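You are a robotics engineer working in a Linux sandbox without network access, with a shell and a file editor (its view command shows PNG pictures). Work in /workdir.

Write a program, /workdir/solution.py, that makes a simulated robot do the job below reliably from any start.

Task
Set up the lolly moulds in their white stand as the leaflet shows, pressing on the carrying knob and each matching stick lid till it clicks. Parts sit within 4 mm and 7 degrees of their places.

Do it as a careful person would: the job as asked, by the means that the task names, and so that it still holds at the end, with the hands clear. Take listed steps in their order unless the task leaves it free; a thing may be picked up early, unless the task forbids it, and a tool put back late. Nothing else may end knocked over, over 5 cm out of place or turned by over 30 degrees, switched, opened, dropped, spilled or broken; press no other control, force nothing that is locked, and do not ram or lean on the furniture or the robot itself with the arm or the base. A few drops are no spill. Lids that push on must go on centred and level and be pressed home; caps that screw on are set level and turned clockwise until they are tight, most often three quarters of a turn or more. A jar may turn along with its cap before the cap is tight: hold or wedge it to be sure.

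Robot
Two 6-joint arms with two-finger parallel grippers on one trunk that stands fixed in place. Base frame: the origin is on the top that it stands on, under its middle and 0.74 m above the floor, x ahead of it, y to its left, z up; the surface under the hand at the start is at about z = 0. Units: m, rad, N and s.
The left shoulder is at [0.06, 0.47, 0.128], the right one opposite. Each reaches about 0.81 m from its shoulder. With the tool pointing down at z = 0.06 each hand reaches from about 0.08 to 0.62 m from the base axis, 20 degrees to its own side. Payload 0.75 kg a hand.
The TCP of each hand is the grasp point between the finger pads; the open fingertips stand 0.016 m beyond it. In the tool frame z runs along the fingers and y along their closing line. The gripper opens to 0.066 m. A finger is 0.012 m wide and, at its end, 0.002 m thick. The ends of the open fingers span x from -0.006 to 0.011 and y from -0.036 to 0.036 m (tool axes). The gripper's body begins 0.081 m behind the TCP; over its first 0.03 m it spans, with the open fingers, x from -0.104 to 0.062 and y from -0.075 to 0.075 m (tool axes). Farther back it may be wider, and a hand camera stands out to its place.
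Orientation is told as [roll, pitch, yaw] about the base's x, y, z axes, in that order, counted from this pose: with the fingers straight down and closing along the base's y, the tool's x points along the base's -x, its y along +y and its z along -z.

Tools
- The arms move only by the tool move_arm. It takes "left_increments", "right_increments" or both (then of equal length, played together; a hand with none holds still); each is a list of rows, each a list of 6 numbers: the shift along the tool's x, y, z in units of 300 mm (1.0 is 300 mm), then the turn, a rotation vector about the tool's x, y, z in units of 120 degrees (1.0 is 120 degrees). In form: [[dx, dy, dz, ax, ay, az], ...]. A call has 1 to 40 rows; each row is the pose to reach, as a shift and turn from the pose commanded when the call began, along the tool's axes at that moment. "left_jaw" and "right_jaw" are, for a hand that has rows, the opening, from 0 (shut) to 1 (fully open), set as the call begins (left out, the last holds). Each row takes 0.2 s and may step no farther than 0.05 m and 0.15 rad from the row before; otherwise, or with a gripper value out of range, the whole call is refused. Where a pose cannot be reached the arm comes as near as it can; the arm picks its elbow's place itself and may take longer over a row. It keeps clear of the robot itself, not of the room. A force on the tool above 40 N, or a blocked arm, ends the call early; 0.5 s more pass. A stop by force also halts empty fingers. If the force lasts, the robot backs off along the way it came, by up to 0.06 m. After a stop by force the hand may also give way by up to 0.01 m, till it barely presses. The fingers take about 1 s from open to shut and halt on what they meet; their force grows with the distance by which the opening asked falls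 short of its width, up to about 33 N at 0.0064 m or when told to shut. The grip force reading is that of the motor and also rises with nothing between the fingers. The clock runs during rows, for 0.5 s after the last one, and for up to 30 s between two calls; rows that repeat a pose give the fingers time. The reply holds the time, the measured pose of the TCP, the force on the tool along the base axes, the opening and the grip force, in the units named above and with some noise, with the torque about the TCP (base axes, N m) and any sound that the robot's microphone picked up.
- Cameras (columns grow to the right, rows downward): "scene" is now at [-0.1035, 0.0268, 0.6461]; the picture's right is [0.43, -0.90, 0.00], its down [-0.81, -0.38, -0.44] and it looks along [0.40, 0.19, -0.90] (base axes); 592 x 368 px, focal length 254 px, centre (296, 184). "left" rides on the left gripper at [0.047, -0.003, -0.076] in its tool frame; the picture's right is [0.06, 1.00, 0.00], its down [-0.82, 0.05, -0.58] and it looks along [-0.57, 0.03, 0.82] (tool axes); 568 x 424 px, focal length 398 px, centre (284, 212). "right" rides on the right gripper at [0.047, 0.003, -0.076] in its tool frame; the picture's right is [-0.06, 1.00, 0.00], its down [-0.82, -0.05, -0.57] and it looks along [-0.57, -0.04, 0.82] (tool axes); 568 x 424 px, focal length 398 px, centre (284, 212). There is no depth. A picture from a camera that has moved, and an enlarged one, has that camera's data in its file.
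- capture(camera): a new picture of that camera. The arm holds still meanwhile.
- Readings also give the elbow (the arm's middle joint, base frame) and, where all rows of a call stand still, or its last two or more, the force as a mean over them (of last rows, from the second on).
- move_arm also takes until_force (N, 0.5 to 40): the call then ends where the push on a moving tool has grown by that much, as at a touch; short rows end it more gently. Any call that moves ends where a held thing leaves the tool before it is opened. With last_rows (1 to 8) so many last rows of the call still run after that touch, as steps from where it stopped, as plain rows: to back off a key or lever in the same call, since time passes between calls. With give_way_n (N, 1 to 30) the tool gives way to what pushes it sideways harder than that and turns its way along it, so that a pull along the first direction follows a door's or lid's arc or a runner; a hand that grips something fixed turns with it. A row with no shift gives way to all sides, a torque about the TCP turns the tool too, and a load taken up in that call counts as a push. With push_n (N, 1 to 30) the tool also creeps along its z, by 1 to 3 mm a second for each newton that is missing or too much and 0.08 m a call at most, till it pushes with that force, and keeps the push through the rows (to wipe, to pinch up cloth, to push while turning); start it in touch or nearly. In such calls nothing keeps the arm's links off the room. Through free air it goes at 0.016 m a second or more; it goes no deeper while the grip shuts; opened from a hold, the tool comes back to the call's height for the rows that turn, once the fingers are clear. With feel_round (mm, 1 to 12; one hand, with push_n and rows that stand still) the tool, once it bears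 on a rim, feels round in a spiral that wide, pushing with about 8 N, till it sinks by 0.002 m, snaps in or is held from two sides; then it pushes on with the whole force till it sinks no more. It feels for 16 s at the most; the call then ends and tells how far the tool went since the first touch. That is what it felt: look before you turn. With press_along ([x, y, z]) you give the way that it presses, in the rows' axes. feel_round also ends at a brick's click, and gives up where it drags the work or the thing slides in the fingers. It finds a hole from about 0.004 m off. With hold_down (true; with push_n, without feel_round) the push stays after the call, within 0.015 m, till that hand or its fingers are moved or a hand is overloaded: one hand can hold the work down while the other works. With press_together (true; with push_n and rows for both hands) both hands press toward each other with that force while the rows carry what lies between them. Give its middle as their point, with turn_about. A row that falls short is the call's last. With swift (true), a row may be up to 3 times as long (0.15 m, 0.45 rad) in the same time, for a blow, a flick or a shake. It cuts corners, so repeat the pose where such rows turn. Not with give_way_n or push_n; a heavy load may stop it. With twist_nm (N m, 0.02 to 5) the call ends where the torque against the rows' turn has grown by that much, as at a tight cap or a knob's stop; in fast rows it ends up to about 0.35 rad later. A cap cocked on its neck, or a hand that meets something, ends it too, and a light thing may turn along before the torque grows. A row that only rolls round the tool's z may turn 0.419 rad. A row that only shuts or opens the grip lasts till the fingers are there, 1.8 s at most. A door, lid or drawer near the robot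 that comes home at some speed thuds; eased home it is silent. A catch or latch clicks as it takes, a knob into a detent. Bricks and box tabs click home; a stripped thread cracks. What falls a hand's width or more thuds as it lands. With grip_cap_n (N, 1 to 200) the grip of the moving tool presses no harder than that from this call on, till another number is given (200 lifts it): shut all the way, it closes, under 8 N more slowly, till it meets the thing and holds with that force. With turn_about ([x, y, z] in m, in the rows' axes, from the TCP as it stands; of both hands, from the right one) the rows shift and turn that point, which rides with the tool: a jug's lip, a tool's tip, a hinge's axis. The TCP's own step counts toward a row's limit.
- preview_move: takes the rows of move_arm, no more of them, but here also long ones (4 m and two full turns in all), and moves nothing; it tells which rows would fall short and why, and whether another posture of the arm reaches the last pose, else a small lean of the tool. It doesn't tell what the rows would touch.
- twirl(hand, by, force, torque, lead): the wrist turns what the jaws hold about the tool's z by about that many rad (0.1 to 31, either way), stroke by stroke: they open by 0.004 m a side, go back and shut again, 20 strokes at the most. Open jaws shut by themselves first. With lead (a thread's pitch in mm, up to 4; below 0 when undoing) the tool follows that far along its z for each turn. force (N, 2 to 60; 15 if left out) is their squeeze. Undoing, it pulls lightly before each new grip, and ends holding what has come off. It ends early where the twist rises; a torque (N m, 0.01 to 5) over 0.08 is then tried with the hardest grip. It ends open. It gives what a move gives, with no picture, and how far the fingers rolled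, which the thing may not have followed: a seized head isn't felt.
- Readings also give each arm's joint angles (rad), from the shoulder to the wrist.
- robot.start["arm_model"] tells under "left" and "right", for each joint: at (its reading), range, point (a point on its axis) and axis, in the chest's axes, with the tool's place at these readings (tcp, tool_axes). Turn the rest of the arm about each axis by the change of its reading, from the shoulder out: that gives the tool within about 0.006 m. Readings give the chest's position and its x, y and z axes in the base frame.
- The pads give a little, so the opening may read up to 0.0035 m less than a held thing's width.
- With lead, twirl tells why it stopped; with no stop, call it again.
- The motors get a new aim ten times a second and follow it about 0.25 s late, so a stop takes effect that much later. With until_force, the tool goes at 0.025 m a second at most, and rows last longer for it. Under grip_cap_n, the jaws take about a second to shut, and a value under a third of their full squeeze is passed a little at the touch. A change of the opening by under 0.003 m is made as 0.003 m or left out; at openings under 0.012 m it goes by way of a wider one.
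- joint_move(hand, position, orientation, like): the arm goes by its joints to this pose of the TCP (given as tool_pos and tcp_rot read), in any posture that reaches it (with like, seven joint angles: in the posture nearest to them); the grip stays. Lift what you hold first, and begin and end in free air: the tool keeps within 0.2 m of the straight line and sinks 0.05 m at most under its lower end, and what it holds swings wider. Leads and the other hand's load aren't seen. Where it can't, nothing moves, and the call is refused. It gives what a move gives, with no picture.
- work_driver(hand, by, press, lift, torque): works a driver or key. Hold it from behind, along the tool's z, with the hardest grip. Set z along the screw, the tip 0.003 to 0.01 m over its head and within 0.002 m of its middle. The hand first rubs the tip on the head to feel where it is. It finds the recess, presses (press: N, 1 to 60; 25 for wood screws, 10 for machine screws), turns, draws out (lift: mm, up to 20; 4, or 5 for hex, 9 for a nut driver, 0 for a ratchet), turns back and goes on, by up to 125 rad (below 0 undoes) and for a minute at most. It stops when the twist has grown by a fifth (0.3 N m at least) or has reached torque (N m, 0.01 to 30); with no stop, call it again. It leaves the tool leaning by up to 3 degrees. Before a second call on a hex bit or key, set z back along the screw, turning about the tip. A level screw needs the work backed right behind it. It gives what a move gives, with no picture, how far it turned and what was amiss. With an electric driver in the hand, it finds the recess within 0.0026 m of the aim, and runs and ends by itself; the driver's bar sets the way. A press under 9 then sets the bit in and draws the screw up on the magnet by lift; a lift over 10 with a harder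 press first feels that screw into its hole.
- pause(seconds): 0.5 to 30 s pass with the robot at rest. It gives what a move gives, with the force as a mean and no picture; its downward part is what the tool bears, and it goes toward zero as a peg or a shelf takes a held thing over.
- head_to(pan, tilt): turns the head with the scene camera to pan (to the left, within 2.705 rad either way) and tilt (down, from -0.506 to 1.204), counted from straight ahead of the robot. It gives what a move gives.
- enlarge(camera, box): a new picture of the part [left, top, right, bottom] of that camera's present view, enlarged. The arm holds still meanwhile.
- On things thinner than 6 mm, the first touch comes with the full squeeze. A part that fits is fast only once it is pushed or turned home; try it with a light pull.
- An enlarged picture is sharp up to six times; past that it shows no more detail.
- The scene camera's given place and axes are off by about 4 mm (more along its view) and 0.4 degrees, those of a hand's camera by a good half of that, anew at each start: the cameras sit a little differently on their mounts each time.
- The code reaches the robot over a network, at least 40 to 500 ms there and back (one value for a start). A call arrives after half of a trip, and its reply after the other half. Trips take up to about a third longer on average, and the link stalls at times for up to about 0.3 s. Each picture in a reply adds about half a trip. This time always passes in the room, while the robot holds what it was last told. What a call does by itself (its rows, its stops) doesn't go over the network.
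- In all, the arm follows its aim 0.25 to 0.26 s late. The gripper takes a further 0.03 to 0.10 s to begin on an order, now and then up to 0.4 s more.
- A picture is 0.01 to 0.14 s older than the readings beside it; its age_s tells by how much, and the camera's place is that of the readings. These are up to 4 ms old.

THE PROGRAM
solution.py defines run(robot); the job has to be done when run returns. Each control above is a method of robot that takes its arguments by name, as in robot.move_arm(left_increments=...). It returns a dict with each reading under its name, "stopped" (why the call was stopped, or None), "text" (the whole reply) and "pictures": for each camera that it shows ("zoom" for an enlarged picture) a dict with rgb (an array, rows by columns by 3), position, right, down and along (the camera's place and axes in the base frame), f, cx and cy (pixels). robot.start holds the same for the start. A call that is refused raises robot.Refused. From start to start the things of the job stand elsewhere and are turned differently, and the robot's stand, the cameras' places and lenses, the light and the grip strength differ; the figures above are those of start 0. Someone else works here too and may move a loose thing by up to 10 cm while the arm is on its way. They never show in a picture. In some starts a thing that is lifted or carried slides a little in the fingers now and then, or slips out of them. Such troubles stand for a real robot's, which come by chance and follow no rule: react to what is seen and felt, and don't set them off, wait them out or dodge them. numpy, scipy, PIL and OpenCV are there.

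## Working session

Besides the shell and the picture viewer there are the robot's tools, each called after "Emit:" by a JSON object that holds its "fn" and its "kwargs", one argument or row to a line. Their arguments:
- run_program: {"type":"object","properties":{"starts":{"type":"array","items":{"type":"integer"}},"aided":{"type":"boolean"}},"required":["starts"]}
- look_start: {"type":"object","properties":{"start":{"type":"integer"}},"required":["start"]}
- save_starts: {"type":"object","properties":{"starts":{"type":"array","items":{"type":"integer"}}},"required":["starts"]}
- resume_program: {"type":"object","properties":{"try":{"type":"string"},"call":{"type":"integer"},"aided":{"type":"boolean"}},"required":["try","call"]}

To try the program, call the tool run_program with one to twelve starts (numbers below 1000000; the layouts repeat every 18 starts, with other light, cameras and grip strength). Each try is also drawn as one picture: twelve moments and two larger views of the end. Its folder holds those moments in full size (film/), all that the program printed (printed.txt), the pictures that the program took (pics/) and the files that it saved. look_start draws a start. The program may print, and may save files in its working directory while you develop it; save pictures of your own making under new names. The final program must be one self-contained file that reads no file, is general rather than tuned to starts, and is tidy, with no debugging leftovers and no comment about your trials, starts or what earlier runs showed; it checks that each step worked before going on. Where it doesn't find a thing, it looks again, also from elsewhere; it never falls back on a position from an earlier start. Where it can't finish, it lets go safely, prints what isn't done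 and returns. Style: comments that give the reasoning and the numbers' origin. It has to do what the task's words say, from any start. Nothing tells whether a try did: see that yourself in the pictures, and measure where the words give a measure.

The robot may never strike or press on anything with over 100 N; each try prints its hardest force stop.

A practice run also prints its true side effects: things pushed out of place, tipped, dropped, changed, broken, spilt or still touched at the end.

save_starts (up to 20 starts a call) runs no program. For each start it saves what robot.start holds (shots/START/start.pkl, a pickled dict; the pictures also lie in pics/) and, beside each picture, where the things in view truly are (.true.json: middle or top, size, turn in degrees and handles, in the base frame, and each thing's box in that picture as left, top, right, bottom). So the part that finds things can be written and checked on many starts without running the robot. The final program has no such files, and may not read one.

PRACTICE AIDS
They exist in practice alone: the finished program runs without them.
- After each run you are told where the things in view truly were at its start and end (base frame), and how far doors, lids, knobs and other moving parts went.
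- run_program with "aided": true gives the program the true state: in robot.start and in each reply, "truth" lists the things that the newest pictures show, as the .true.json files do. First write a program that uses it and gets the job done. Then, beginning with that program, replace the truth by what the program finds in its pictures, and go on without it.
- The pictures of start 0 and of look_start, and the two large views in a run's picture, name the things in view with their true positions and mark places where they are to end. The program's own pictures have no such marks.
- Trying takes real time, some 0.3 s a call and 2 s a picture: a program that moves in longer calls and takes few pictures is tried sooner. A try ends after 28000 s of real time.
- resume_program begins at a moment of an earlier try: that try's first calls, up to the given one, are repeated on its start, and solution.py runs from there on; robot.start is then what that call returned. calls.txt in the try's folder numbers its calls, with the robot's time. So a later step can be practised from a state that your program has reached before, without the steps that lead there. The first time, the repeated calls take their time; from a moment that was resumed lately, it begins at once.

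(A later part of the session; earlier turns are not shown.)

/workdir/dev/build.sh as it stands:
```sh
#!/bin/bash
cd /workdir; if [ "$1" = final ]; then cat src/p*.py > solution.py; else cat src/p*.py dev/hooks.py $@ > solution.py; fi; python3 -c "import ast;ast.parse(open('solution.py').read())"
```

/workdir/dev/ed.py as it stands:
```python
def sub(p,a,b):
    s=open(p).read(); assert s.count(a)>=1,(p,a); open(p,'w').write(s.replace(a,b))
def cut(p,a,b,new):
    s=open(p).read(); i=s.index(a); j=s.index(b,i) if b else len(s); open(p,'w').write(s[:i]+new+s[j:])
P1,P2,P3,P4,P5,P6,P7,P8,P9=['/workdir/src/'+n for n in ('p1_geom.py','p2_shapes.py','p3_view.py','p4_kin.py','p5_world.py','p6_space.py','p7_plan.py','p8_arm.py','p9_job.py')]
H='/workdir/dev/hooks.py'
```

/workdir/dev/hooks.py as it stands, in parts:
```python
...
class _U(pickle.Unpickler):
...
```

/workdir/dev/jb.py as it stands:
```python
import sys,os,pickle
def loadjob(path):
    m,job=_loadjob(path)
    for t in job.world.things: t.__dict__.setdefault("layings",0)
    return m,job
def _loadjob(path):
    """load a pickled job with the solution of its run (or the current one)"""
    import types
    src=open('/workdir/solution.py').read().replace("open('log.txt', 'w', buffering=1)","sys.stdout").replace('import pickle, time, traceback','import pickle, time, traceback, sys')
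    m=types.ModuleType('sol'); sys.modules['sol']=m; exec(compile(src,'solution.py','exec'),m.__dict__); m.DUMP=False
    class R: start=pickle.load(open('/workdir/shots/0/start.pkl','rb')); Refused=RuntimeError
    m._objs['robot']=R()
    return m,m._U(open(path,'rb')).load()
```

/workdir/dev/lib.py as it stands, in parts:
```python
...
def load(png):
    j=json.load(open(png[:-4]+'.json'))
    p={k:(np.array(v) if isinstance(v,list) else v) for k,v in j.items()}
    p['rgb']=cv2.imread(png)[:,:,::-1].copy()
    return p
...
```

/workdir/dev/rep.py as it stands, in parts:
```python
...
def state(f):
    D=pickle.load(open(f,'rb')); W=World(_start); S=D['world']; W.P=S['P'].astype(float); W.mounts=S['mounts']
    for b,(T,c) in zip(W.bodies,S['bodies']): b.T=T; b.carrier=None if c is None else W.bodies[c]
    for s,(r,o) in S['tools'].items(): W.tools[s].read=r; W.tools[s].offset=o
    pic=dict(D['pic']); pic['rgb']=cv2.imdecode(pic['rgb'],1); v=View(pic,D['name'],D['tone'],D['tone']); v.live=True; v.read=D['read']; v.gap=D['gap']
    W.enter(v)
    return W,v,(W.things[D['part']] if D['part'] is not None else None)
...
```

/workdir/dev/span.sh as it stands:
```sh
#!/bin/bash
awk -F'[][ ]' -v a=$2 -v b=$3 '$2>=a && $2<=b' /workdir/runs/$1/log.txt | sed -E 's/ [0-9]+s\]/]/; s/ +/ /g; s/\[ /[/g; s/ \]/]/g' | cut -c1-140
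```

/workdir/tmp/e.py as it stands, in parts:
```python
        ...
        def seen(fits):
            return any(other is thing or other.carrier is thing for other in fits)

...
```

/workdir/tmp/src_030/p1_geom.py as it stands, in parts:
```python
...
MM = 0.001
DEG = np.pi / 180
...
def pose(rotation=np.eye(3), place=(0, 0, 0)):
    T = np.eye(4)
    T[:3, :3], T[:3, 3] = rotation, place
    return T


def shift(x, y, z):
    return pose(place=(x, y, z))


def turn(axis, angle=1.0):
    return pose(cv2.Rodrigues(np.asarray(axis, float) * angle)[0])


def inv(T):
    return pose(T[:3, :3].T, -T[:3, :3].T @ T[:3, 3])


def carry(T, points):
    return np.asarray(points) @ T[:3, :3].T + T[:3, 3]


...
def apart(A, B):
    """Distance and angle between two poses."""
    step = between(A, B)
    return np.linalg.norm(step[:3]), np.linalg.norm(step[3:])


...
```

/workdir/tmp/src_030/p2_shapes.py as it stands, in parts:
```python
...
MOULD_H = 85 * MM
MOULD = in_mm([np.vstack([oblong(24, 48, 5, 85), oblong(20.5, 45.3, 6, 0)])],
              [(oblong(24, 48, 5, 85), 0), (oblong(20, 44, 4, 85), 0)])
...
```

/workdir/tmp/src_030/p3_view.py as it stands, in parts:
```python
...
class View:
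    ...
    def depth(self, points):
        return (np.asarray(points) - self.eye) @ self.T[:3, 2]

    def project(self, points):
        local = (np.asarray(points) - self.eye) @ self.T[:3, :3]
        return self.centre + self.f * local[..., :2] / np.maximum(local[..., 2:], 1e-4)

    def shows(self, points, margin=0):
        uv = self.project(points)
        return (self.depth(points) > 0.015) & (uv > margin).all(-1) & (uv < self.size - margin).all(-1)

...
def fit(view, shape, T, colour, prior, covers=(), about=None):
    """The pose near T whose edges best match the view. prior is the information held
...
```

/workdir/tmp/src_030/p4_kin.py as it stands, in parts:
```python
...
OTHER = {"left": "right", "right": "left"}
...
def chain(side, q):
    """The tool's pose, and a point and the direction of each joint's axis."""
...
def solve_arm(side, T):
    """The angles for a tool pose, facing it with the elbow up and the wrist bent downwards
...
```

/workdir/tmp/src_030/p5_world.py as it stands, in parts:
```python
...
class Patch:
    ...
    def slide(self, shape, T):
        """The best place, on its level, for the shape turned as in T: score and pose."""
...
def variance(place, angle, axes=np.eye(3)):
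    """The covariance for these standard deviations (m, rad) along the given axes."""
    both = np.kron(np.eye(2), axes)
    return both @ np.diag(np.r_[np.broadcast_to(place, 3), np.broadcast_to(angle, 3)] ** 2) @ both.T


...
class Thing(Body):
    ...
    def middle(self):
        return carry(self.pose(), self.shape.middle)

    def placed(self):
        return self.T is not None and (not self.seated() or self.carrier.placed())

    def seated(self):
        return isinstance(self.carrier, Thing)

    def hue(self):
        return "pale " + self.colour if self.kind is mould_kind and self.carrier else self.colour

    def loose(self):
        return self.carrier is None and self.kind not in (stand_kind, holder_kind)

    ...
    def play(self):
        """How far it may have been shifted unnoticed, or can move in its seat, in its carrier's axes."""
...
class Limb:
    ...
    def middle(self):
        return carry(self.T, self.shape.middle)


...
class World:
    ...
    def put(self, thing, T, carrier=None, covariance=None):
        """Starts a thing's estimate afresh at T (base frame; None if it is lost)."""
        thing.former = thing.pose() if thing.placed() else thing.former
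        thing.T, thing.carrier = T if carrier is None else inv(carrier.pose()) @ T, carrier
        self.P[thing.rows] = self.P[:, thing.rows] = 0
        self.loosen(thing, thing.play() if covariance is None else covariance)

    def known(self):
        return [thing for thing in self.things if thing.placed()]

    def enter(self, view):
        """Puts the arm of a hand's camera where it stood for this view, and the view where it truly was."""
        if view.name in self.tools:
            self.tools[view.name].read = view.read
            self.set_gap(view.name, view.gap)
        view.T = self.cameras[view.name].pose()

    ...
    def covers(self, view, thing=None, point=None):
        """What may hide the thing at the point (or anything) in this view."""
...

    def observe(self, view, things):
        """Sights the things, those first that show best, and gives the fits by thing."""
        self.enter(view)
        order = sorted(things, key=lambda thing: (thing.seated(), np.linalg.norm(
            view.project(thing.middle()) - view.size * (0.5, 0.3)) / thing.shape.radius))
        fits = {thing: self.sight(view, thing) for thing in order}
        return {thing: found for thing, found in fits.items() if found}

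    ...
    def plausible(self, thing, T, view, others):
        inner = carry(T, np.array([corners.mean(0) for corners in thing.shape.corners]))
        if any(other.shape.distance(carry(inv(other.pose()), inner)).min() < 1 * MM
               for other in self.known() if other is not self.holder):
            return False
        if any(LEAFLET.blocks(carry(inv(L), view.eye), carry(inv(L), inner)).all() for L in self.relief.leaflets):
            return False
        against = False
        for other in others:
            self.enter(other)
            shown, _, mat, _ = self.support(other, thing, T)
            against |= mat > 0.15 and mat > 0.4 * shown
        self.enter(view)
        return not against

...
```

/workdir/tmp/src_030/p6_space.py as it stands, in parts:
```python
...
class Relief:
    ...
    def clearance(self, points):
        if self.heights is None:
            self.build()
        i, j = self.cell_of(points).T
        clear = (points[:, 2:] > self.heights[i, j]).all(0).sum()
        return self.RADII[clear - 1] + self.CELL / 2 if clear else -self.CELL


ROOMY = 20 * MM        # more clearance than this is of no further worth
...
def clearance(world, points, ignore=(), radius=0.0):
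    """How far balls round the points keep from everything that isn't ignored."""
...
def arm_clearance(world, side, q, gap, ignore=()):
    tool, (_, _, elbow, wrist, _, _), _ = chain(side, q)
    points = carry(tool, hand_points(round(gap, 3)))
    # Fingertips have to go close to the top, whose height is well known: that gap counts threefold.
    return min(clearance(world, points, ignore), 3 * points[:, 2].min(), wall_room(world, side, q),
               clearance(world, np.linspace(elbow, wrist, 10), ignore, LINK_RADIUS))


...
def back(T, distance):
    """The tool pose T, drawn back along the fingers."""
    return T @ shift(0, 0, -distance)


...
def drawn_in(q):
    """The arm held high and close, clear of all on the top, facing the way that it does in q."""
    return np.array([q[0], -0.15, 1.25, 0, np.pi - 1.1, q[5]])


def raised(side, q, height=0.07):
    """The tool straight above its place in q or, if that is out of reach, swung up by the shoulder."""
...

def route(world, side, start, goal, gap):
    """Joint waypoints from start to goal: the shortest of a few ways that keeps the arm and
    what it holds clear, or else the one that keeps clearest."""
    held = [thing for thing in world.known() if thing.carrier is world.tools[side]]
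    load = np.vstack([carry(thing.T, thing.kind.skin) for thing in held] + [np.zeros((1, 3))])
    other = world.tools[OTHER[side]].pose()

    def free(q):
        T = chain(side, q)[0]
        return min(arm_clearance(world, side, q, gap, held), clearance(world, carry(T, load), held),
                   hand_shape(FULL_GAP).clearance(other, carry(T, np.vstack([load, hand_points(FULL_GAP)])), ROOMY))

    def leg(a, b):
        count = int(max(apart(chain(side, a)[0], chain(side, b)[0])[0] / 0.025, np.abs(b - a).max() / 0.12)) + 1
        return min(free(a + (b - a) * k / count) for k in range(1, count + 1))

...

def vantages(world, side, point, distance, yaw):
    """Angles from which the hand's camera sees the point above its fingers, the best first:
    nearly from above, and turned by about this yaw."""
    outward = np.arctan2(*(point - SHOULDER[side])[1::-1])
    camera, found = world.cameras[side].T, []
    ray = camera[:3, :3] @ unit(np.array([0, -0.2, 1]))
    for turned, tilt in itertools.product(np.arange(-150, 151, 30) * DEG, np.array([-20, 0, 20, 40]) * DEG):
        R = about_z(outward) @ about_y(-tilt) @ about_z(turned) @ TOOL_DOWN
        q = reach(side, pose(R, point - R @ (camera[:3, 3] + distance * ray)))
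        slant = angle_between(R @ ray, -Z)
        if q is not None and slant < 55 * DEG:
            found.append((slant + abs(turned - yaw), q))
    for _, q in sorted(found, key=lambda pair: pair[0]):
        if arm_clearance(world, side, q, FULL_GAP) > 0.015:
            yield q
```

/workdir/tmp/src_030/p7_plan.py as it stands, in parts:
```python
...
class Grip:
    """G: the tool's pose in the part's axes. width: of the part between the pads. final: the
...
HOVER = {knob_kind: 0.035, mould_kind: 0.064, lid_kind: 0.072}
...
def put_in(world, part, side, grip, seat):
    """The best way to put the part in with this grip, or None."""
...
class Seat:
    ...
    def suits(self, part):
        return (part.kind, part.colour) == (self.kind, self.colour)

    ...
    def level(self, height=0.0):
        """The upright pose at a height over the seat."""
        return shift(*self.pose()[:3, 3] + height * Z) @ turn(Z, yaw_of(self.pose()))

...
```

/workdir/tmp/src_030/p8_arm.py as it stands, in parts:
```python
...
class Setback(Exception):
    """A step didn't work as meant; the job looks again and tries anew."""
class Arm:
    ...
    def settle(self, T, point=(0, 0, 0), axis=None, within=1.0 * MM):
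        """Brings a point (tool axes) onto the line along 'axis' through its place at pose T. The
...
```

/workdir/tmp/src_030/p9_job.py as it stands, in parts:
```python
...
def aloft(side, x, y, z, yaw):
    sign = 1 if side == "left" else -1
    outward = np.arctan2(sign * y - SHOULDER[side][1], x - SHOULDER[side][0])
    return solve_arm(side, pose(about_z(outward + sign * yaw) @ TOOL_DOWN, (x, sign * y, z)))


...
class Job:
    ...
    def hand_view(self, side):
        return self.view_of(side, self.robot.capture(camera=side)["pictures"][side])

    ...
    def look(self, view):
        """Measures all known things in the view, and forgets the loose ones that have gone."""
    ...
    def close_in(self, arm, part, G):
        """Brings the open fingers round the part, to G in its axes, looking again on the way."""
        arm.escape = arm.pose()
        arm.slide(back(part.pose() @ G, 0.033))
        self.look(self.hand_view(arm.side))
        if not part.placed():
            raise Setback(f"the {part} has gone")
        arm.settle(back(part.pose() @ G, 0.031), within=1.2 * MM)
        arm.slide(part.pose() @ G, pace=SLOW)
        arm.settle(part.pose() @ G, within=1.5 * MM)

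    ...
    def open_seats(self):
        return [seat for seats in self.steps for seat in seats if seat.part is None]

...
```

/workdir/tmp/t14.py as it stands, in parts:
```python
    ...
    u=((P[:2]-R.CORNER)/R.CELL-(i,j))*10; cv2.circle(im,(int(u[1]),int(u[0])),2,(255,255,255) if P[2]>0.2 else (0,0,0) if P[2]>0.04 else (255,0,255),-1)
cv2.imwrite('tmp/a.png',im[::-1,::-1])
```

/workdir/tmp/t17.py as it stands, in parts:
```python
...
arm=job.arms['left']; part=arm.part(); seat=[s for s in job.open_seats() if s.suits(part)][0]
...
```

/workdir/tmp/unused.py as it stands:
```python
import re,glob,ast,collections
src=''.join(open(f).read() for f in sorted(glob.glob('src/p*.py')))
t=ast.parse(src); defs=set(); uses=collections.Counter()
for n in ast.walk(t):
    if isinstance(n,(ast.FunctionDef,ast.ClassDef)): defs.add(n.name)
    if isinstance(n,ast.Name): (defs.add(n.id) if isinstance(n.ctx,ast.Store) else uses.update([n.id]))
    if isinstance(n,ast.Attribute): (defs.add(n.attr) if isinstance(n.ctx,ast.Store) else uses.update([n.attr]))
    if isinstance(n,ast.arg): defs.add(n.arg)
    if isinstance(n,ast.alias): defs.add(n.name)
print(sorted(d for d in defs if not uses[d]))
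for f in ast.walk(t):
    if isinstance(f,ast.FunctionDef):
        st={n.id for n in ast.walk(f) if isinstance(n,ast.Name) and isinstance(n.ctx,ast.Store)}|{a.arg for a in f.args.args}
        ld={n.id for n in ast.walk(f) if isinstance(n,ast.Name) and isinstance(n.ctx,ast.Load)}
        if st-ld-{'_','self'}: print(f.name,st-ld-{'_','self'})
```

```bash
cd /workdir; export OMP_NUM_THREADS=1; cat > tmp/t18.py <<'E'
import sys; sys.path[:0]=['dev']
from rep import *
import multiprocessing as mp
FLIP=shift(0,0,MOULD_H)@turn(Y,np.pi)
def one(f):
    W,v,part=state(f)
    if part is None or part.kind is not mould_kind or part.T is None or part.seated(): return None
    W.observe(v,[t for t in (W.stand,part) if t.placed()])
    T=part.pose(); cov=W.covers(v,part,part.middle()); prior=np.linalg.inv(variance(2*MM,2*DEG))
    a,b=(fit(v,MOULD,P,part.hue(),prior,cov) for P in (T,T@FLIP))
    return f,v.name,part.colour,part.carrier is not None,T[2,2],a.share,b.share,a.seen,b.seen
if __name__=='__main__':
    if len(sys.argv)>2:
        F=[f for f in sorted(glob.glob(f'runs/{sys.argv[1]}/s[0-9]*.pkl'),key=lambda f:int(f.split('/s')[-1][:-4])) if int(sys.argv[2])<=int(f.split('/s')[-1][:-4])<=int(sys.argv[3])]
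        for r in mp.Pool(2).map(one,F):
            if r: print(r[0][5:],r[1],r[2],r[3],np.round(r[4:],2))
    else:
        F=[f for f in glob.glob(f'runs/{sys.argv[1]}*/s[0-9]*.pkl') if 50<int(f.split('/s')[-1][:-4])<400][::3]
        R=[r for r in mp.Pool(2).map(one,F) if r]; pickle.dump(R,open('tmp/t18.pkl','wb'))
        for sc in (0,1):
          for held in (0,1):
            d=np.array([r[6]-r[5] for r in R if (r[1]=='scene')==sc and r[3]==held]); print(sc,held,len(d),np.percentile(d,[1,10,50,90,99,100]).round(2))
        for r in sorted(R,key=lambda r:r[5]-r[6])[:15]: print(r[0][5:],r[1],r[2],r[3],np.round(r[4:],2))
E
python3 tmp/t18.py 030_start86 243 330; python3 tmp/t18.py 030_start78 103 135; python3 tmp/t18.py 026_start25 478 510;  python3 tmp/t18.py 026_start20 1521 1550; time python3 tmp/t18.py 030_start7
```

```text
030_start86/s246.pkl left pink False [-0.02  0.76  0.94  0.12  0.15]
030_start86/s250.pkl scene pink False [-0.02  0.8   0.91  0.24  0.43]
030_start86/s252.pkl left pink False [-0.03  0.49  0.99  0.16  0.22]
030_start86/s254.pkl left pink False [-0.04  0.46  0.9   0.22  0.27]
030_start86/s259.pkl left pink True [-0.04  0.46  0.89  0.2   0.26]
030_start86/s260.pkl scene pink True [-0.09  0.7   0.91  0.18  0.37]
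030_start86/s262.pkl left pink True [0.32 0.7  0.79 0.31 0.23]
030_start86/s263.pkl scene pink True [0.32 0.34 0.95 0.14 0.21]
030_start86/s265.pkl left pink True [0.31 0.73 0.76 0.32 0.22]
030_start86/s266.pkl right pink True [0.32 0.55 0.95 0.07 0.12]
030_start86/s268.pkl right pink True [0.32 0.79 0.99 0.1  0.14]
030_start86/s274.pkl right pink True [0.17 1.   0.69 0.13 0.1 ]
030_start86/s275.pkl left pink True [0.32 0.63 0.98 0.2  0.2 ]
030_start86/s278.pkl right pink True [0.53 1.   0.66 0.13 0.1 ]
030_start86/s280.pkl right pink True [0.52 1.   0.64 0.13 0.09]
030_start86/s281.pkl left pink True [0.52 0.49 0.93 0.11 0.1 ]
030_start86/s283.pkl left pink True [0.56 0.43 0.98 0.14 0.18]
030_start86/s289.pkl left pink True [0.6  0.41 0.94 0.11 0.15]
030_start86/s290.pkl right pink True [0.58 0.93 0.9  0.11 0.12]
030_start86/s293.pkl left pink True [0.98 0.61 0.96 0.15 0.15]
030_start86/s294.pkl scene pink True [0.98 0.85 1.   0.06 0.07]
030_start86/s296.pkl left pink True [1.   0.62 0.92 0.15 0.14]
030_start86/s297.pkl scene pink True [1.   0.64 0.98 0.16 0.18]
030_start86/s300.pkl left pink True [1.   0.62 0.92 0.15 0.14]
030_start86/s301.pkl scene pink True [1.   0.62 0.97 0.14 0.17]
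030_start86/s316.pkl left pink True [1.   0.67 0.92 0.16 0.14]
030_start86/s317.pkl scene pink True [1.   0.75 0.98 0.11 0.09]
030_start86/s319.pkl left pink True [1.   0.6  0.88 0.15 0.13]
030_start86/s320.pkl scene pink True [1.   0.69 0.93 0.04 0.04]
030_start78/s105.pkl left teal False [-0.01  0.96  0.5   0.22  0.17]
030_start78/s107.pkl left teal False [-0.01  0.9   0.58  0.27  0.27]
030_start78/s112.pkl left teal True [0.01 0.83 0.56 0.24 0.24]
030_start78/s114.pkl left teal True [0.48 0.88 0.57 0.25 0.24]
030_start78/s116.pkl left teal True [0.48 0.84 0.55 0.24 0.23]
030_start78/s117.pkl right teal True [0.48 0.82 0.46 0.29 0.1 ]
030_start78/s119.pkl right teal True [0.48 0.85 0.64 0.31 0.17]
030_start78/s125.pkl right teal True [0.48 0.67 0.72 0.26 0.21]
030_start78/s126.pkl left teal True [0.48 0.94 0.56 0.22 0.2 ]
030_start78/s129.pkl right teal True [1.   0.75 0.61 0.29 0.18]
030_start78/s131.pkl right teal True [1.   0.63 0.63 0.24 0.19]
030_start78/s132.pkl scene teal True [1.   0.87 0.62 0.17 0.12]
030_start78/s134.pkl right teal True [0.99 0.74 0.58 0.29 0.17]
030_start78/s135.pkl scene teal True [0.99 0.75 0.57 0.17 0.12]
026_start25/s481.pkl right pink False [-0.02  1.    0.39  0.23  0.09]
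026_start25/s483.pkl right pink False [-0.01  0.84  0.47  0.25  0.18]
026_start25/s488.pkl right pink True [-0.17  0.87  0.45  0.26  0.2 ]
026_start25/s490.pkl right pink True [0.65 0.86 0.49 0.26 0.21]
026_start25/s492.pkl right pink True [0.65 0.86 0.52 0.26 0.22]
026_start25/s493.pkl left pink True [0.65 0.95 0.55 0.34 0.12]
026_start25/s495.pkl left pink True [0.64 0.88 0.43 0.36 0.11]
026_start25/s502.pkl left pink True [0.64 0.89 0.7  0.37 0.21]
026_start25/s503.pkl right pink True [0.62 0.91 0.45 0.24 0.19]
026_start25/s506.pkl left pink True [1.   0.95 0.82 0.38 0.24]
026_start25/s508.pkl left pink True [1.   0.92 0.83 0.37 0.25]
026_start25/s509.pkl scene pink True [1.   0.75 0.49 0.24 0.11]
026_start20/s1521.pkl scene teal False [-0.02  0.96  0.73  0.29  0.33]
026_start20/s1524.pkl right teal False [-0.    1.    0.54  0.26  0.19]
026_start20/s1526.pkl right teal False [-0.    1.    0.51  0.27  0.2 ]
026_start20/s1530.pkl right teal True [0.03 0.98 0.55 0.29 0.24]
026_start20/s1532.pkl right teal True [0.39 0.99 0.52 0.29 0.22]
026_start20/s1534.pkl right teal True [0.4  0.99 0.51 0.29 0.22]
026_start20/s1535.pkl left teal True [0.4  0.77 0.66 0.18 0.09]
026_start20/s1537.pkl left teal True [0.39 0.91 0.47 0.38 0.09]
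026_start20/s1543.pkl left teal True [0.37 0.88 0.58 0.35 0.13]
026_start20/s1544.pkl right teal True [0.38 1.   0.46 0.26 0.16]
026_start20/s1547.pkl left teal True [1.   0.96 0.49 0.38 0.11]
026_start20/s1548.pkl scene teal True [1.   1.   0.44 0.03 0.02]
026_start20/s1550.pkl left teal True [1.   0.94 0.46 0.37 0.1 ]
0 0 42 [-0.91 -0.85 -0.6  -0.07  0.05  0.08]
0 1 129 [-0.51 -0.39 -0.18 -0.07  0.06  0.14]
1 0 1 [-0.13 -0.13 -0.13 -0.13 -0.13 -0.13]
1 1 74 [-0.7  -0.42 -0.03  0.21  0.39  0.44]
030_start71/s244.pkl scene teal True [1.   0.54 0.98 0.11 0.09]
030_start72/s289.pkl scene pink True [1.   0.56 0.93 0.04 0.04]
030_start78/s281.pkl scene pink True [1.   0.69 1.   0.07 0.05]
030_start79/s247.pkl scene teal True [1.   0.69 1.   0.11 0.08]
030_start79/s244.pkl scene teal True [1.   0.68 0.97 0.13 0.1 ]
030_start79/s181.pkl scene yellow True [0.99 0.53 0.78 0.05 0.04]
030_start77/s361.pkl scene teal True [1.   0.76 1.   0.12 0.09]
030_start74/s253.pkl scene teal True [1.   0.78 1.   0.09 0.04]
030_start72/s240.pkl scene pink True [1.   0.8  1.   0.06 0.05]
030_start72/s377.pkl scene teal True [1.   0.73 0.92 0.11 0.07]
030_start77/s267.pkl scene pink True [1.   0.8  0.98 0.1  0.08]
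030_start71/s373.pkl scene pink True [1.   0.74 0.91 0.09 0.07]
030_start76/s329.pkl scene pink True [1.   0.62 0.78 0.22 0.19]
030_start77/s318.pkl scene yellow True [1.   0.71 0.86 0.07 0.03]
030_start77/s174.pkl left yellow True [1.   0.6  0.74 0.2  0.14]
real	0m39.825s
user	1m15.860s
sys	0m0.558s
```

```bash
cd /workdir; export OMP_NUM_THREADS=1; cat > tmp/t19.py <<'E'
import sys; sys.path[:0]=['dev']
from rep import *
import multiprocessing as mp
FLIP=shift(0,0,MOULD_H)@turn(Y,np.pi)
def one(f):
    W,v,part=state(f); out=[]
    if v.name=='scene': return out
    c=[t for t in W.known() if t.kind is mould_kind and t.loose() and v.shows(t.middle()) and v.depth(t.middle())<0.4]
    if c: W.observe(v,W.known())
    for t in c:
        T=t.pose(); cov=W.covers(v,t,t.middle()); prior=np.linalg.inv(t.play()+variance(1*MM,1*DEG))
        a,b=(fit(v,MOULD,P,t.colour,prior,cov) for P in (T,T@FLIP))
        out.append((f,t.colour,v.depth(t.middle()),T[2,2],a.share,b.share,a.seen,b.seen))
    return out
F=[f for f in glob.glob(f'runs/030_*/s[0-9]*.pkl') if int(f.split('/s')[-1][:-4])<400][::3]+['runs/030_start86/s%d.pkl'%n for n in (197,199,204,246,252,254)]+['runs/030_start78/s%d.pkl'%n for n in (105,107)]
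R=sum(mp.Pool(2).map(one,F),[]); pickle.dump(R,open('tmp/t19.pkl','wb')); print(len(R))
for r in sorted(R,key=lambda r:r[4]-r[5])[:25]: print(r[0][5:],r[1],np.round(r[2:],2))
for r in R:
    if r[3]<0.8: print('L',r[0][5:],r[1],np.round(r[2:],2))
E
time python3 tmp/t19.py
```

```text
268
030_start76/s278.pkl pink [0.28 1.   0.45 0.98 0.08 0.09]
030_start86/s252.pkl pink [ 0.18 -0.03  0.58  0.99  0.19  0.22]
030_start78/s290.pkl yellow [0.26 1.   0.6  1.   0.15 0.15]
030_start86/s254.pkl pink [ 0.14 -0.04  0.52  0.87  0.24  0.26]
030_start86/s246.pkl pink [ 0.16 -0.02  0.59  0.93  0.09  0.14]
030_start86/s246.pkl pink [ 0.16 -0.02  0.59  0.93  0.09  0.14]
030_start82/s209.pkl pink [0.22 1.   0.66 0.98 0.17 0.16]
030_start72/s258.pkl yellow [0.31 1.   0.73 1.   0.01 0.01]
030_start82/s191.pkl pink [0.25 1.   0.76 1.   0.17 0.13]
030_start72/s265.pkl yellow [0.24 1.   0.79 1.   0.14 0.11]
030_start73/s038.pkl pink [0.24 1.   0.75 0.95 0.12 0.09]
030_start73/s036.pkl pink [0.24 1.   0.63 0.83 0.1  0.08]
030_start82/s098.pkl yellow [0.27 1.   0.77 0.97 0.14 0.11]
030_start82/s194.pkl pink [0.23 1.   0.82 1.   0.16 0.13]
030_start72/s285.pkl yellow [0.22 1.   0.83 1.   0.12 0.1 ]
030_start79/s289.pkl pink [0.2  1.   0.79 0.94 0.02 0.02]
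030_start73/s308.pkl pink [0.14 1.   0.85 0.99 0.33 0.24]
030_start86/s143.pkl yellow [0.19 1.   0.71 0.85 0.21 0.17]
030_start74/s079.pkl pink [0.23 1.   0.69 0.82 0.18 0.13]
030_start78/s112.pkl teal [0.31 1.   0.85 0.97 0.24 0.11]
030_start71/s115.pkl pink [0.3  1.   0.87 0.99 0.24 0.16]
030_start74/s226.pkl teal [0.17 1.   0.89 1.   0.18 0.12]
030_start82/s055.pkl yellow [0.35 1.   0.65 0.75 0.17 0.07]
030_start78/s082.pkl pink [0.31 1.   0.86 0.96 0.21 0.15]
030_start73/s136.pkl teal [0.34 1.   0.87 0.94 0.07 0.08]
L 030_start78/s105.pkl teal [ 0.18 -0.01  0.94  0.53  0.23  0.18]
L 030_start86/s246.pkl pink [ 0.16 -0.02  0.59  0.93  0.09  0.14]
L 030_start86/s246.pkl pink [ 0.16 -0.02  0.59  0.93  0.09  0.14]
L 030_start86/s252.pkl pink [ 0.18 -0.03  0.58  0.99  0.19  0.22]
L 030_start86/s254.pkl pink [ 0.14 -0.04  0.52  0.87  0.24  0.26]
L 030_start78/s105.pkl teal [ 0.18 -0.01  0.94  0.53  0.23  0.18]
L 030_start78/s107.pkl teal [ 0.14 -0.01  0.89  0.55  0.26  0.26]
real	0m51.526s
user	1m38.558s
sys	0m0.474s
```

```bash
cd /workdir; export OMP_NUM_THREADS=1; python3 - <<'E'
import sys; sys.path[:0]=['dev']
from ed import *
sub(P5,'''    def observe(self, view, things):
        """Sights the things, those first that show best, and gives the fits by thing."""
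        self.enter(view)
''','''    def tell_ends(self, view, mould):
        """Which end of a lying mould is the open one shows only from close by, in its taper."""
        T, middle = mould.pose(), mould.middle()
        if T[2, 2] < 0.5 and view.shows(middle, -60) and view.depth(middle) < 0.22:
            covers, prior = self.covers(view, mould, middle), np.linalg.inv(mould.play())
            same, other = (fit(view, MOULD, P, mould.colour, prior, covers)
                           for P in (T, T @ shift(0, 0, MOULD_H) @ turn(Y, np.pi)))
            if other.share > max(same.share + 0.1, 0.7) and other.seen > 0.1:
                self.put(mould, other.T)

    def observe(self, view, things):
        """Sights the things, those first that show best, and gives the fits by thing."""
        self.enter(view)
        for thing in things:
            if thing.kind is mould_kind and thing.loose():
                self.tell_ends(view, thing)
''')
cut(P9,'''        arm.escape = arm.pose()
        arm.slide(back(part.pose() @ G, 0.033))''','''        arm.settle(back(part.pose() @ G, 0.031)''','''        arm.escape, T = arm.pose(), part.pose() @ G
        arm.slide(back(T, 0.033))
        self.look(self.hand_view(arm.side))
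        if not part.placed() or apart(T, part.pose() @ G)[1] > 30 * DEG:
            raise Setback(f"the {part} isn't where it was")
''')
cut(P6,'''    def leg(a, b):''','''def vantages''','''    ends = [(chain(side, q)[0], free(q)) for q in (start, goal)]

    def margin(a, b):
        """The least room beyond what is wanted. An end of the way may be tight, but from there the
        demand grows by a fifth of the distance, as fast moves stray from their line."""
        length = max(apart(chain(side, a)[0], chain(side, b)[0])[0], 0.2 * np.abs(b - a).max(), 1 * MM)
        gone, room, least = 0.0, free(a), np.inf
        while gone < length:
            gone = min(gone + max(1.25 * room, 8 * MM), length)
            q = a + (b - a) * gone / length
            room = free(q)
            wanted = min(ROOMY - 1 * MM, *(tight + apart(T, chain(side, q)[0])[0] / 5 for T, tight in ends))
            least = min(least, room - wanted)
        return least

    (up_a, top_a, in_a), (up_b, top_b, in_b) = ((raised(side, q), raised(side, q, 0.15), drawn_in(q))
                                                for q in (start, goal))
    best = None
    for vias in ([], [up_b], [up_a], [up_a, up_b], [top_a, top_b], [in_b, up_b], [up_a, in_a], [in_a, in_b],
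                 [up_a, in_a, in_b, up_b], [top_a, in_a, in_b, top_b]):
        way = [start] + vias + [goal]
        least = min(margin(a, b) for a, b in zip(way, way[1:]))
        if best is None or least > best[0] + 1 * MM:
            best = least, way[1:]
        if least > -1 * MM:
            break
    return best[1]


''')
E
dev/build.sh; python3 tmp/t17.py | head -12; cat > tmp/t20.py <<'E'
import sys; sys.path[:0]=['dev']
from rep import *
for f in ['030_start86/s246','030_start86/s252','030_start86/s254','030_start78/s105','030_start78/s107','026_start25/s481','026_start25/s483','026_start20/s1524','026_start20/s1526']:
    W,v,p=state(f'runs/{f}.pkl'); T=p.pose().copy(); F=W.observe(v,W.known()); print(f,round(apart(T,p.pose())[1]/DEG),F[p].share)
E
python3 tmp/t20.py
```

```text
3 [array([373. , 365.5, 147.9]), array([373. , 365.5, 217.9]), array([191.4, 106.4, 290.2]), array([191.4, 106.4, 220.2])]
[[ -18.5   -3.6  109.7    0.1   73.7 -123.4]
 [ -18.5   -5.7   98.5    0.    87.1 -123.4]
 [ -69.9    7.4   68.6   -0.5  104.8 -132.2]
 [ -69.9    5.7   84.4   -0.5   90.7 -132.1]]
[364.  309.5  42.8] [373.  371.2  67.8]
[[ 25.7  25.6  25.6  25.8  25.8  25.7  25.7  25.8  26.   25.9  25.9  26.1  26.   26.   26.   26.2  26.2  26.1  26.2  26.4  26.3  26.3  26.4  26.3  26.3  26.3  27.7  29.5  31.2  33.   34.7  36.5
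   38.3  40.   41.8  43.5  45.3  47.1  48.8  50.6  52.4]
 [ 67.5  69.2  70.9  72.7  74.4  76.1  77.8  79.6  81.3  83.   84.8  86.5  88.2  90.   91.7  93.5  95.2  97.   98.7 100.5 102.2 104.  105.7 107.5 109.3 111.  112.8 114.5 116.3 118.1 119.8 121.6
  123.4 125.1 126.9 128.7 130.4 132.2 134.  135.7 137.5]]
[[ 52.4  54.3  56.3  58.3  60.3  62.2  64.2  66.1  68.1  70.   71.9  73.8  75.7  77.5  79.4  81.3  83.1  84.9  86.7  88.5  90.3  92.1  93.9  95.6  97.4  99.2 100.  100.  100.  100.  100.  100.
  100.  100.  100.  100.  100.  100.  100.  100.  100. ]
030_start86/s246 180 0.9320388349514563
030_start86/s252 180 0.9933774834437086
030_start86/s254 179 0.8527918781725888
030_start78/s105 1 0.9751552795031055
030_start78/s107 0 0.8934010152284264
026_start25/s481 1 1.0
026_start25/s483 0 0.8324873096446701
026_start20/s1524 1 1.0
026_start20/s1526 0 1.0
```

```bash
cd /workdir; export OMP_NUM_THREADS=1; python3 - <<'E'
import sys; sys.path[:0]=['dev']
from ed import *
cut(P6,'''    ends = [(chain(side, q)[0], free(q))''','''    (up_a, top_a, in_a)''','''    ends = [(chain(side, q)[0][:2, 3], free(q)) for q in (start, goal)]

    def margin(a, b):
        """The least room beyond what is wanted. An end of the way may be tight, but the demand grows
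        by a quarter of the distance sideways from there, as fast moves stray from their line."""
        length = max(apart(chain(side, a)[0], chain(side, b)[0])[0], 0.2 * np.abs(b - a).max(), 1 * MM)
        gone, room, least = 0.0, free(a), np.inf
        while gone < length:
            gone = min(gone + max(1.25 * room, 8 * MM), length)
            q = a + (b - a) * gone / length
            room, place = free(q), chain(side, q)[0][:2, 3]
            wanted = min(ROOMY - 1 * MM, *(tight + np.linalg.norm(place - end) / 4 for end, tight in ends))
            least = min(least, room - wanted)
        return least

''')
sub(P6,"        if least > -1 * MM:","        if least > -2 * MM:")
E
dev/build.sh; cat > tmp/t21.py <<'E'
import sys,time,glob,re,multiprocessing as mp; sys.path[:0]=['dev']
import jb, numpy as np
M=None
old=open('tmp/src_030/p6_space.py').read(); old=old[old.index('def route('):old.index('def vantages')].replace('def route(','def route0(')
def one(j):
    global M
    if M is None: M,_=jb.loadjob(j); exec(old,M.__dict__)
    m=M; job=m._U(open(j,'rb')).load(); w=job.world; out=[]
    H=[a for a in job.arms.values() if a.part()]
    if not H or not job.steps or not w.stand.placed(): return out
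    arm=H[0]; part=arm.part(); S=[s for s in job.open_seats() if s.suits(part)]
    if not S: return out
    seat=S[0]; held=arm.side,m.Grip(m.inv(part.T),arm.grip.width,arm.grip.cost,arm.grip.final)
    o=job.arms[m.OTHER[arm.side]]; o.tool.read=m.aloft(o.side,*m.PARKED)-o.tool.offset
    step=m.put_in(w,part,arm.side,held[1],seat.pose())
    if step:
        hover=m.solve_arm(arm.side,seat.level(m.HOVER[part.kind])@step.spin@m.inv(part.T)); g=m.raised(arm.side,hover); L=[('up',arm.q,g),('down',g,hover)]
    else: L=[('park',arm.q,m.aloft(arm.side,*m.PARKED))]
    for name,a,b in L:
        r=[]
        for f in (m.route0,m.route):
            t=time.time(); R=f(w,arm.side,a,b,arm.gap); t=time.time()-t; least=1
            for p,q in zip([a]+R,R):
                for k in range(1,31):
                    T=m.chain(arm.side,p+(q-p)*k/30)[0]
                    if min(np.linalg.norm((T-m.chain(arm.side,e)[0])[:2,3]) for e in (a,b))>0.025:
                        least=min(least,m.clearance(w,m.carry(T@part.T,part.kind.skin),[part]),m.arm_clearance(w,arm.side,p+(q-p)*k/30,arm.gap,[part]))
            r+=[len(R),t,least*1000]
        out.append((j,name,*r))
    return out
if __name__=='__main__':
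    J=sorted(glob.glob('runs/030_start7*/j*.pkl'))
    R=sum(mp.Pool(2).map(one,J),[])
    for name in ('up','down','park'):
        a=np.array([r[2:] for r in R if r[1]==name]); print(name,len(a),'vias',np.bincount(a[:,0].astype(int)),np.bincount(a[:,3].astype(int)),'t',a[:,1].mean().round(2),a[:,4].mean().round(2),a[:,4].max().round(2),'least',np.sort(a[:,2])[:8].round(),np.sort(a[:,5])[:8].round())
    for r in R:
        if r[7]<9 or (r[1]=='down' and r[5]>1): print(r[0],r[1],np.round(r[2:],1))
E
time python3 tmp/t21.py
```

```text
up 119 vias [ 0 73 34 12] [ 0 73 29 17] t 0.04 0.05 0.36 least [ 3.  6.  7.  8. 11. 12. 12. 14.] [ 8. 11. 11. 12. 14. 15. 17. 17.]
down 119 vias [  0 118   0   1] [  0 119] t 0.01 0.01 0.02 least [  19. 1000. 1000. 1000. 1000. 1000. 1000. 1000.] [1000. 1000. 1000. 1000. 1000. 1000. 1000. 1000.]
park 79 vias [ 0 38 18 23] [ 0 40 17 22] t 0.07 0.08 0.47 least [14. 14. 14. 14. 14. 18. 19. 19.] [14. 14. 14. 14. 14. 14. 14. 14.]
runs/030_start76/j0140.pkl up [1. 0. 8. 1. 0. 8.]
real	0m21.867s
user	0m41.937s
sys	0m0.584s
```

```bash
cd /workdir; dev/span.sh 030_start78 766 925 | grep -v " mv " | cut -c1-190
```

```text
[766] look right 6 yellow lid: 0.89 [-0.4 -0.1 0.1][0.3 -0.3 0.5]
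[766] yellow lid puL(z17 w11 a1 c1.5) [273. -2. 186.]
[769] look left 6 S yellow lid: 0.99 [0. -0. 0.1][-0.1 -0. 0.1]
[771] look left 7 S yellow lid: 1.00 [-0. -0.2 0.1][0.3 -0.1 0.8]
[772] look scene 9 S yellow lid: 0.97 [-0. 0.1 -0.1][-0.2 -0.1 -0.4]
[776] look left 6 S yellow lid: 0.95 [-0.1 -0.1 0.][0.2 -0.1 0.]
[777] look scene 7 S yellow lid: 0.98 [0. -0. -0.][0.1 0.1 0.]
[784] DIP False [2.8 3.6 3.2] -> [2.4 3.2 0.7] n 2 F [-2.6 1.5 6.]
[788] SINK False [-1.6 -4.1 -0.6] -> [-2.3 -4.3 -1.5] n 3 at [3.3 -4.2 6.2] tilt [-0.8 7.7] yaw -0.2 F [-2.3 2.2 6.8]
[791] RIGHT False [6.9 15.1 -1.3] -> [5.8 15.6 -1.4] n 2 at [-1.8 -4.4 5.7] tilt [-0.7 3.6] yaw -0.3 F [0.8 -1.3 11.8]
[792] look left 5 S yellow lid: 0.99 [0.5 -0.2 -0.1][0.6 0.3 0.4]
[793] look scene 8 S yellow lid: 1.00 [-0.1 0.1 -0.1][-0.1 -0.1 -0.4]
[795] look left 7 S yellow lid: 0.98 [0.1 -0.1 -0.][0.3 0.1 0.4]
[796] look scene 9 S yellow lid: 1.00 [-0.3 0.1 0.1][-0.1 -0.2 -0.3]
[798] look left 5 S yellow lid: 0.99 [0.1 -0. -0.][-0. 0. 0.2]
[799] look scene 9 S yellow lid: 0.98 [-0. 0. 0.][-0. -0.1 -0.2]
[803] DIP True [2.1 3.1 6.] -> [3. 2. -2.1] n 3 F [0.9 -0.6 3.1]
[807] SINK False [-5.9 -0.5 -0.8] -> [-6.2 -0.9 -0.8] n 1 at [-6.3 1.4 7.4] tilt [-3.3 -2.2] yaw 0.8 F [5.9 -2.2 12.1]
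[810] RIGHT False [3.8 18.8 0.2] -> [3.2 18.4 -0.3] n 2 at [-4.5 1.9 6.9] tilt [-2.9 2.3] yaw -0.3 F [-7.4 10.1 12.2]
[811] look left 6 S yellow lid: 0.96 [0.3 -0.4 -0.4][1.3 0.4 -0.7]
[812] look scene 8 S yellow lid: 1.00 [0.2 -0. -0.1][0.1 0.7 -0.1]
[814] look left 7 S yellow lid: 0.95 [0.1 0.1 0.4][-0.3 -0.6 0.9]
[815] look scene 9 S yellow lid: 0.98 [-0.2 0.1 0.3][-0.1 0.3 -0.1]
[817] look left 7 S yellow lid: 0.94 [-0. -0. -0.1][-0.2 0.2 0.1]
[818] look scene 9 S yellow lid: 0.99 [-0. 0. 0.1][-0. 0. -0.]
[821] DIP True [3.2 4.2 4.5] -> [4.6 3.9 -1.9] n 2 F [-8.9 8.9 -2.4]
[824] SINK False [-4.3 -2.7 -1.1] -> [-4.5 -2.5 -1.5] n 2 at [-4.8 -2.6 7.] tilt [0.8 -0.9] yaw 0.4 F [2.2 -3.5 10.]
[828] RIGHT False [5.6 18.6 -0.4] -> [5.2 18.7 -0.8] n 3 at [-2.4 -1.3 6.4] tilt [-0.3 3.3] yaw -0.2 F [-4.9 5.8 12.6]
[829] look left 7 S yellow lid: 0.95 [-0.1 -0.3 -0.5][0.4 -0.7 -0.7]
[830] look scene 8 S yellow lid: 0.98 [-0. 0.1 0.1][0. 0.5 0.1]
[832] look left 6 S yellow lid: 0.99 [0.2 0.1 -0.][-0.3 0.2 0.9]
[833] look scene 9 S yellow lid: 1.00 [-0.4 0.1 0.4][-0.1 -0.2 -0.3]
[835] look left 7 S yellow lid: 0.78 [0.3 -0.1 0.2][0.3 -0.3 -0.1]
[836] look scene 7 S yellow lid: 0.96 [0. 0.1 -0.][-0. 0.2 -0.1]
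[847] DIP False [4.9 3. 8.2] -> [4.2 2.3 2.2] n 3 F [-3.3 3.5 5.1]
[851] SINK False [-3.1 -1.4 0.1] -> [-2.5 -1.1 0.] n 1 at [3.4 1.3 7.2] tilt [-2.1 5.6] yaw 0.4 F [3.7 -2.5 9.1]
[855] RIGHT False [7.6 18.9 0.1] -> [6.9 19.1 0.1] n 3 at [-0.8 -0.5 7.1] tilt [-2.5 2.6] yaw 0.0 F [-1.9 1.8 8.5]
[856] look left 4 yellow lid: 0.95 [-0.1 0.2 -0.2][-0.5 0.1 0.6]
[857] look scene 7 S yellow lid: 0.97 [-0.1 0.1 -0.1][-0.1 -0. -0.3]
[859] look left 6 S yellow lid: 0.96 [0. -0.1 -0.2][-0. 0.3 0.5]
[860] look scene 9 S yellow lid: 1.00 [-0.2 0.1 0.2][-0.2 -0.3 -0.3]
[862] look left 6 S yellow lid: 0.89 [0.1 0. 0.2][0.3 -0.2 -0.2]
[863] look scene 8 S yellow lid: 0.96 [0.1 -0.1 0.][0.3 0.5 0.]
[870] DIP True [2.7 1.8 4.3] -> [3. 1.3 -1.5] n 2 F [-5.3 4.4 1.2]
[875] SINK False [-2.8 -2.9 -1.7] -> [-2.5 -4.8 -2.1] n 4 at [3.3 -4.8 5.9] tilt [-0.5 6.9] yaw -0.3 F [-4.1 3.7 4.5]
[880] RIGHT False [7.4 14.6 -1.3] -> [5.6 14.9 -2.1] n 4 at [-2.1 -5. 5.1] tilt [-1.1 3.1] yaw 0.1 F [-5.3 5.8 9.3]
[881] look left 4 yellow lid: 0.99 [0.1 0. -0.1][-0.5 -0.1 0.6]
[882] look scene 8 S yellow lid: 0.88 [0.2 0.1 -0.2][-0. 0.6 -0.2]
[884] look left 7 S yellow lid: 0.99 [0.1 -0.1 0.][-0.2 -0.2 0.3]
[885] look scene 9 S yellow lid: 1.00 [0. 0.1 0.1][-0.1 0.7 -0.2]
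[885] SETBACK the yellow lid doesn't find its opening
[886] jaws l 0 -> 10.7
[888] look left 7 S yellow lid: 0.98 [-0.1 -0.1 -0.2][-0. -0. 0.2]
[888] yellow lid puL(z17 w11 a2 c5.3) [379. 68. 154.]
[890] look left 7 S yellow lid: 1.00 [-0. -0. -0.1][-0.1 0.1 0.1]
[892] look left 6 S yellow lid: 0.96 [-0. -0. -0.1][0. 0. 0.1]
[893] look scene 8 S yellow lid: 0.97 [0.1 0.2 0.][-0.3 0.6 -0.5]
[898] look left 6 S yellow lid: 0.88 [0. -0.1 0.][0.2 -0.2 -0.1]
[899] look scene 7 S yellow lid: 0.97 [-0. 0. 0.1][0. 0.2 -0.1]
[908] DIP True [3.7 3.3 3.6] -> [4.6 3. -2.3] n 5 F [0.2 0.9 3.4]
[910] SINK True [-2.7 -2.1 -5.2] -> [-2.7 -2.1 -5.2] n 0 at [3.4 -2.2 2.7] tilt [0.8 6.3] yaw -0.1 F [-1.6 1.7 0.8]
[911] look left 5 S yellow lid: 0.94 [0. -0. -0.2][0.2 -0. -0.]
[912] look scene 7 S yellow lid: 0.88 [0.3 0. -0.2][0. 0.7 -0.2]
[912] ENTERED yellow lid 16 at [5.7 -4.1 3.7] tilt [-0.1 4.3] yaw 2.2
[913] before press [-8. 8.5 -2.5] at [-1.8 -0.1 2.8] tilt [-0.1 1.] yaw 0.1 False
[914] press F [-6.7 6.7 6.8] at [0.2 -0.3 0.8] tilt [-0.2 -0.2] yaw -0.2 
[915] reply None F [2. -2.9 17.8] {'heard': 'snap'}
[915] press F [2. -2.9 17.8] at [0.6 0.3 -0.4] tilt [-0.2 -0.4] yaw -0.2 CLICK
[917] jaws l 0.025 -> 24.9
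[919] look left 7 S yellow lid: 0.76 [-0.3 -0.3 -0.][-0.3 0.3 0.1]
[923] look scene 12 S yellow lid: 0.99 [-0.1 -0.1 0.2][-0.2 0.1 -0.1]
[923] teal lid piR(z-27 w11 a90 c0.8) [421. -274. 18.]
```

```bash
cd /workdir; export OMP_NUM_THREADS=1; cat > tmp/t22.py <<'E'
import sys; sys.path[:0]=['dev']
from rep import *
ims=[]; seen=set()
for run in sorted(glob.glob('runs/030_*'))+sorted(glob.glob('runs/029_*')):
    n=int(run.split('start')[1])
    if n%18 in seen: continue
    seen.add(n%18)
    f=sorted(glob.glob(run+'/s0[0-9][0-9].pkl'))[0]; W,v,p=state(f); L=pickle.load(open(f,'rb'))['world']['leaflets']
    T=max(L,key=lambda T:T[1,3])
    c=np.array([[38.5,210,265],[38.5,-210,265],[-96.5,-210,0],[-96.5,210,0]])*MM
    uv=v.project(carry(T,c)).astype(np.float32); M=cv2.getPerspectiveTransform(uv,np.float32([[0,0],[330,0],[330,233],[0,233]]))
    im=cv2.warpPerspective(v.rgb.clip(0,255).astype(np.uint8),M,(330,233)); cv2.putText(im,str(n),(280,20),0,0.6,(255,0,0),2); ims.append(im)
while len(ims)%4: ims.append(0*ims[0])
cv2.imwrite('tmp/a.png',np.vstack([np.hstack(ims[i:i+4]) for i in range(0,len(ims),4)])[:,:,::-1]); print(sorted(seen))
E
python3 tmp/t22.py
```

```text
[0, 1, 2, 3, 4, 5, 6, 7, 8, 9, 10, 11, 12, 14, 16, 17]
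```

View /workdir/tmp/a.png

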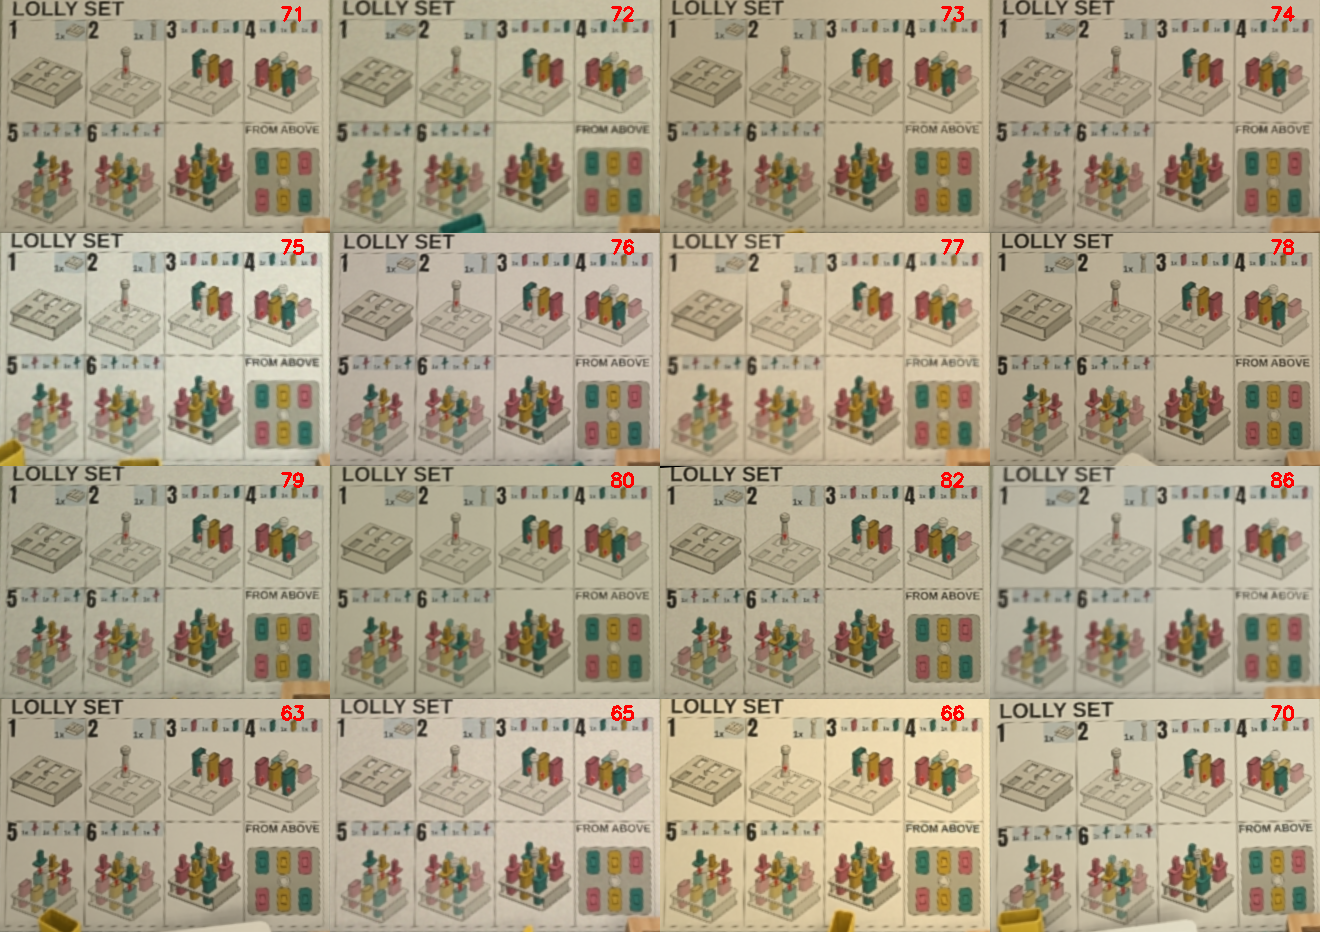

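```bash
cd /workdir; awk 'length>120 {print FILENAME": "FNR}' src/p*.py; python3 tmp/unused.py; cp -r src tmp/src_031; dev/build.sh
```

```text
['_', '__str__', 'numpy', 'run']
```

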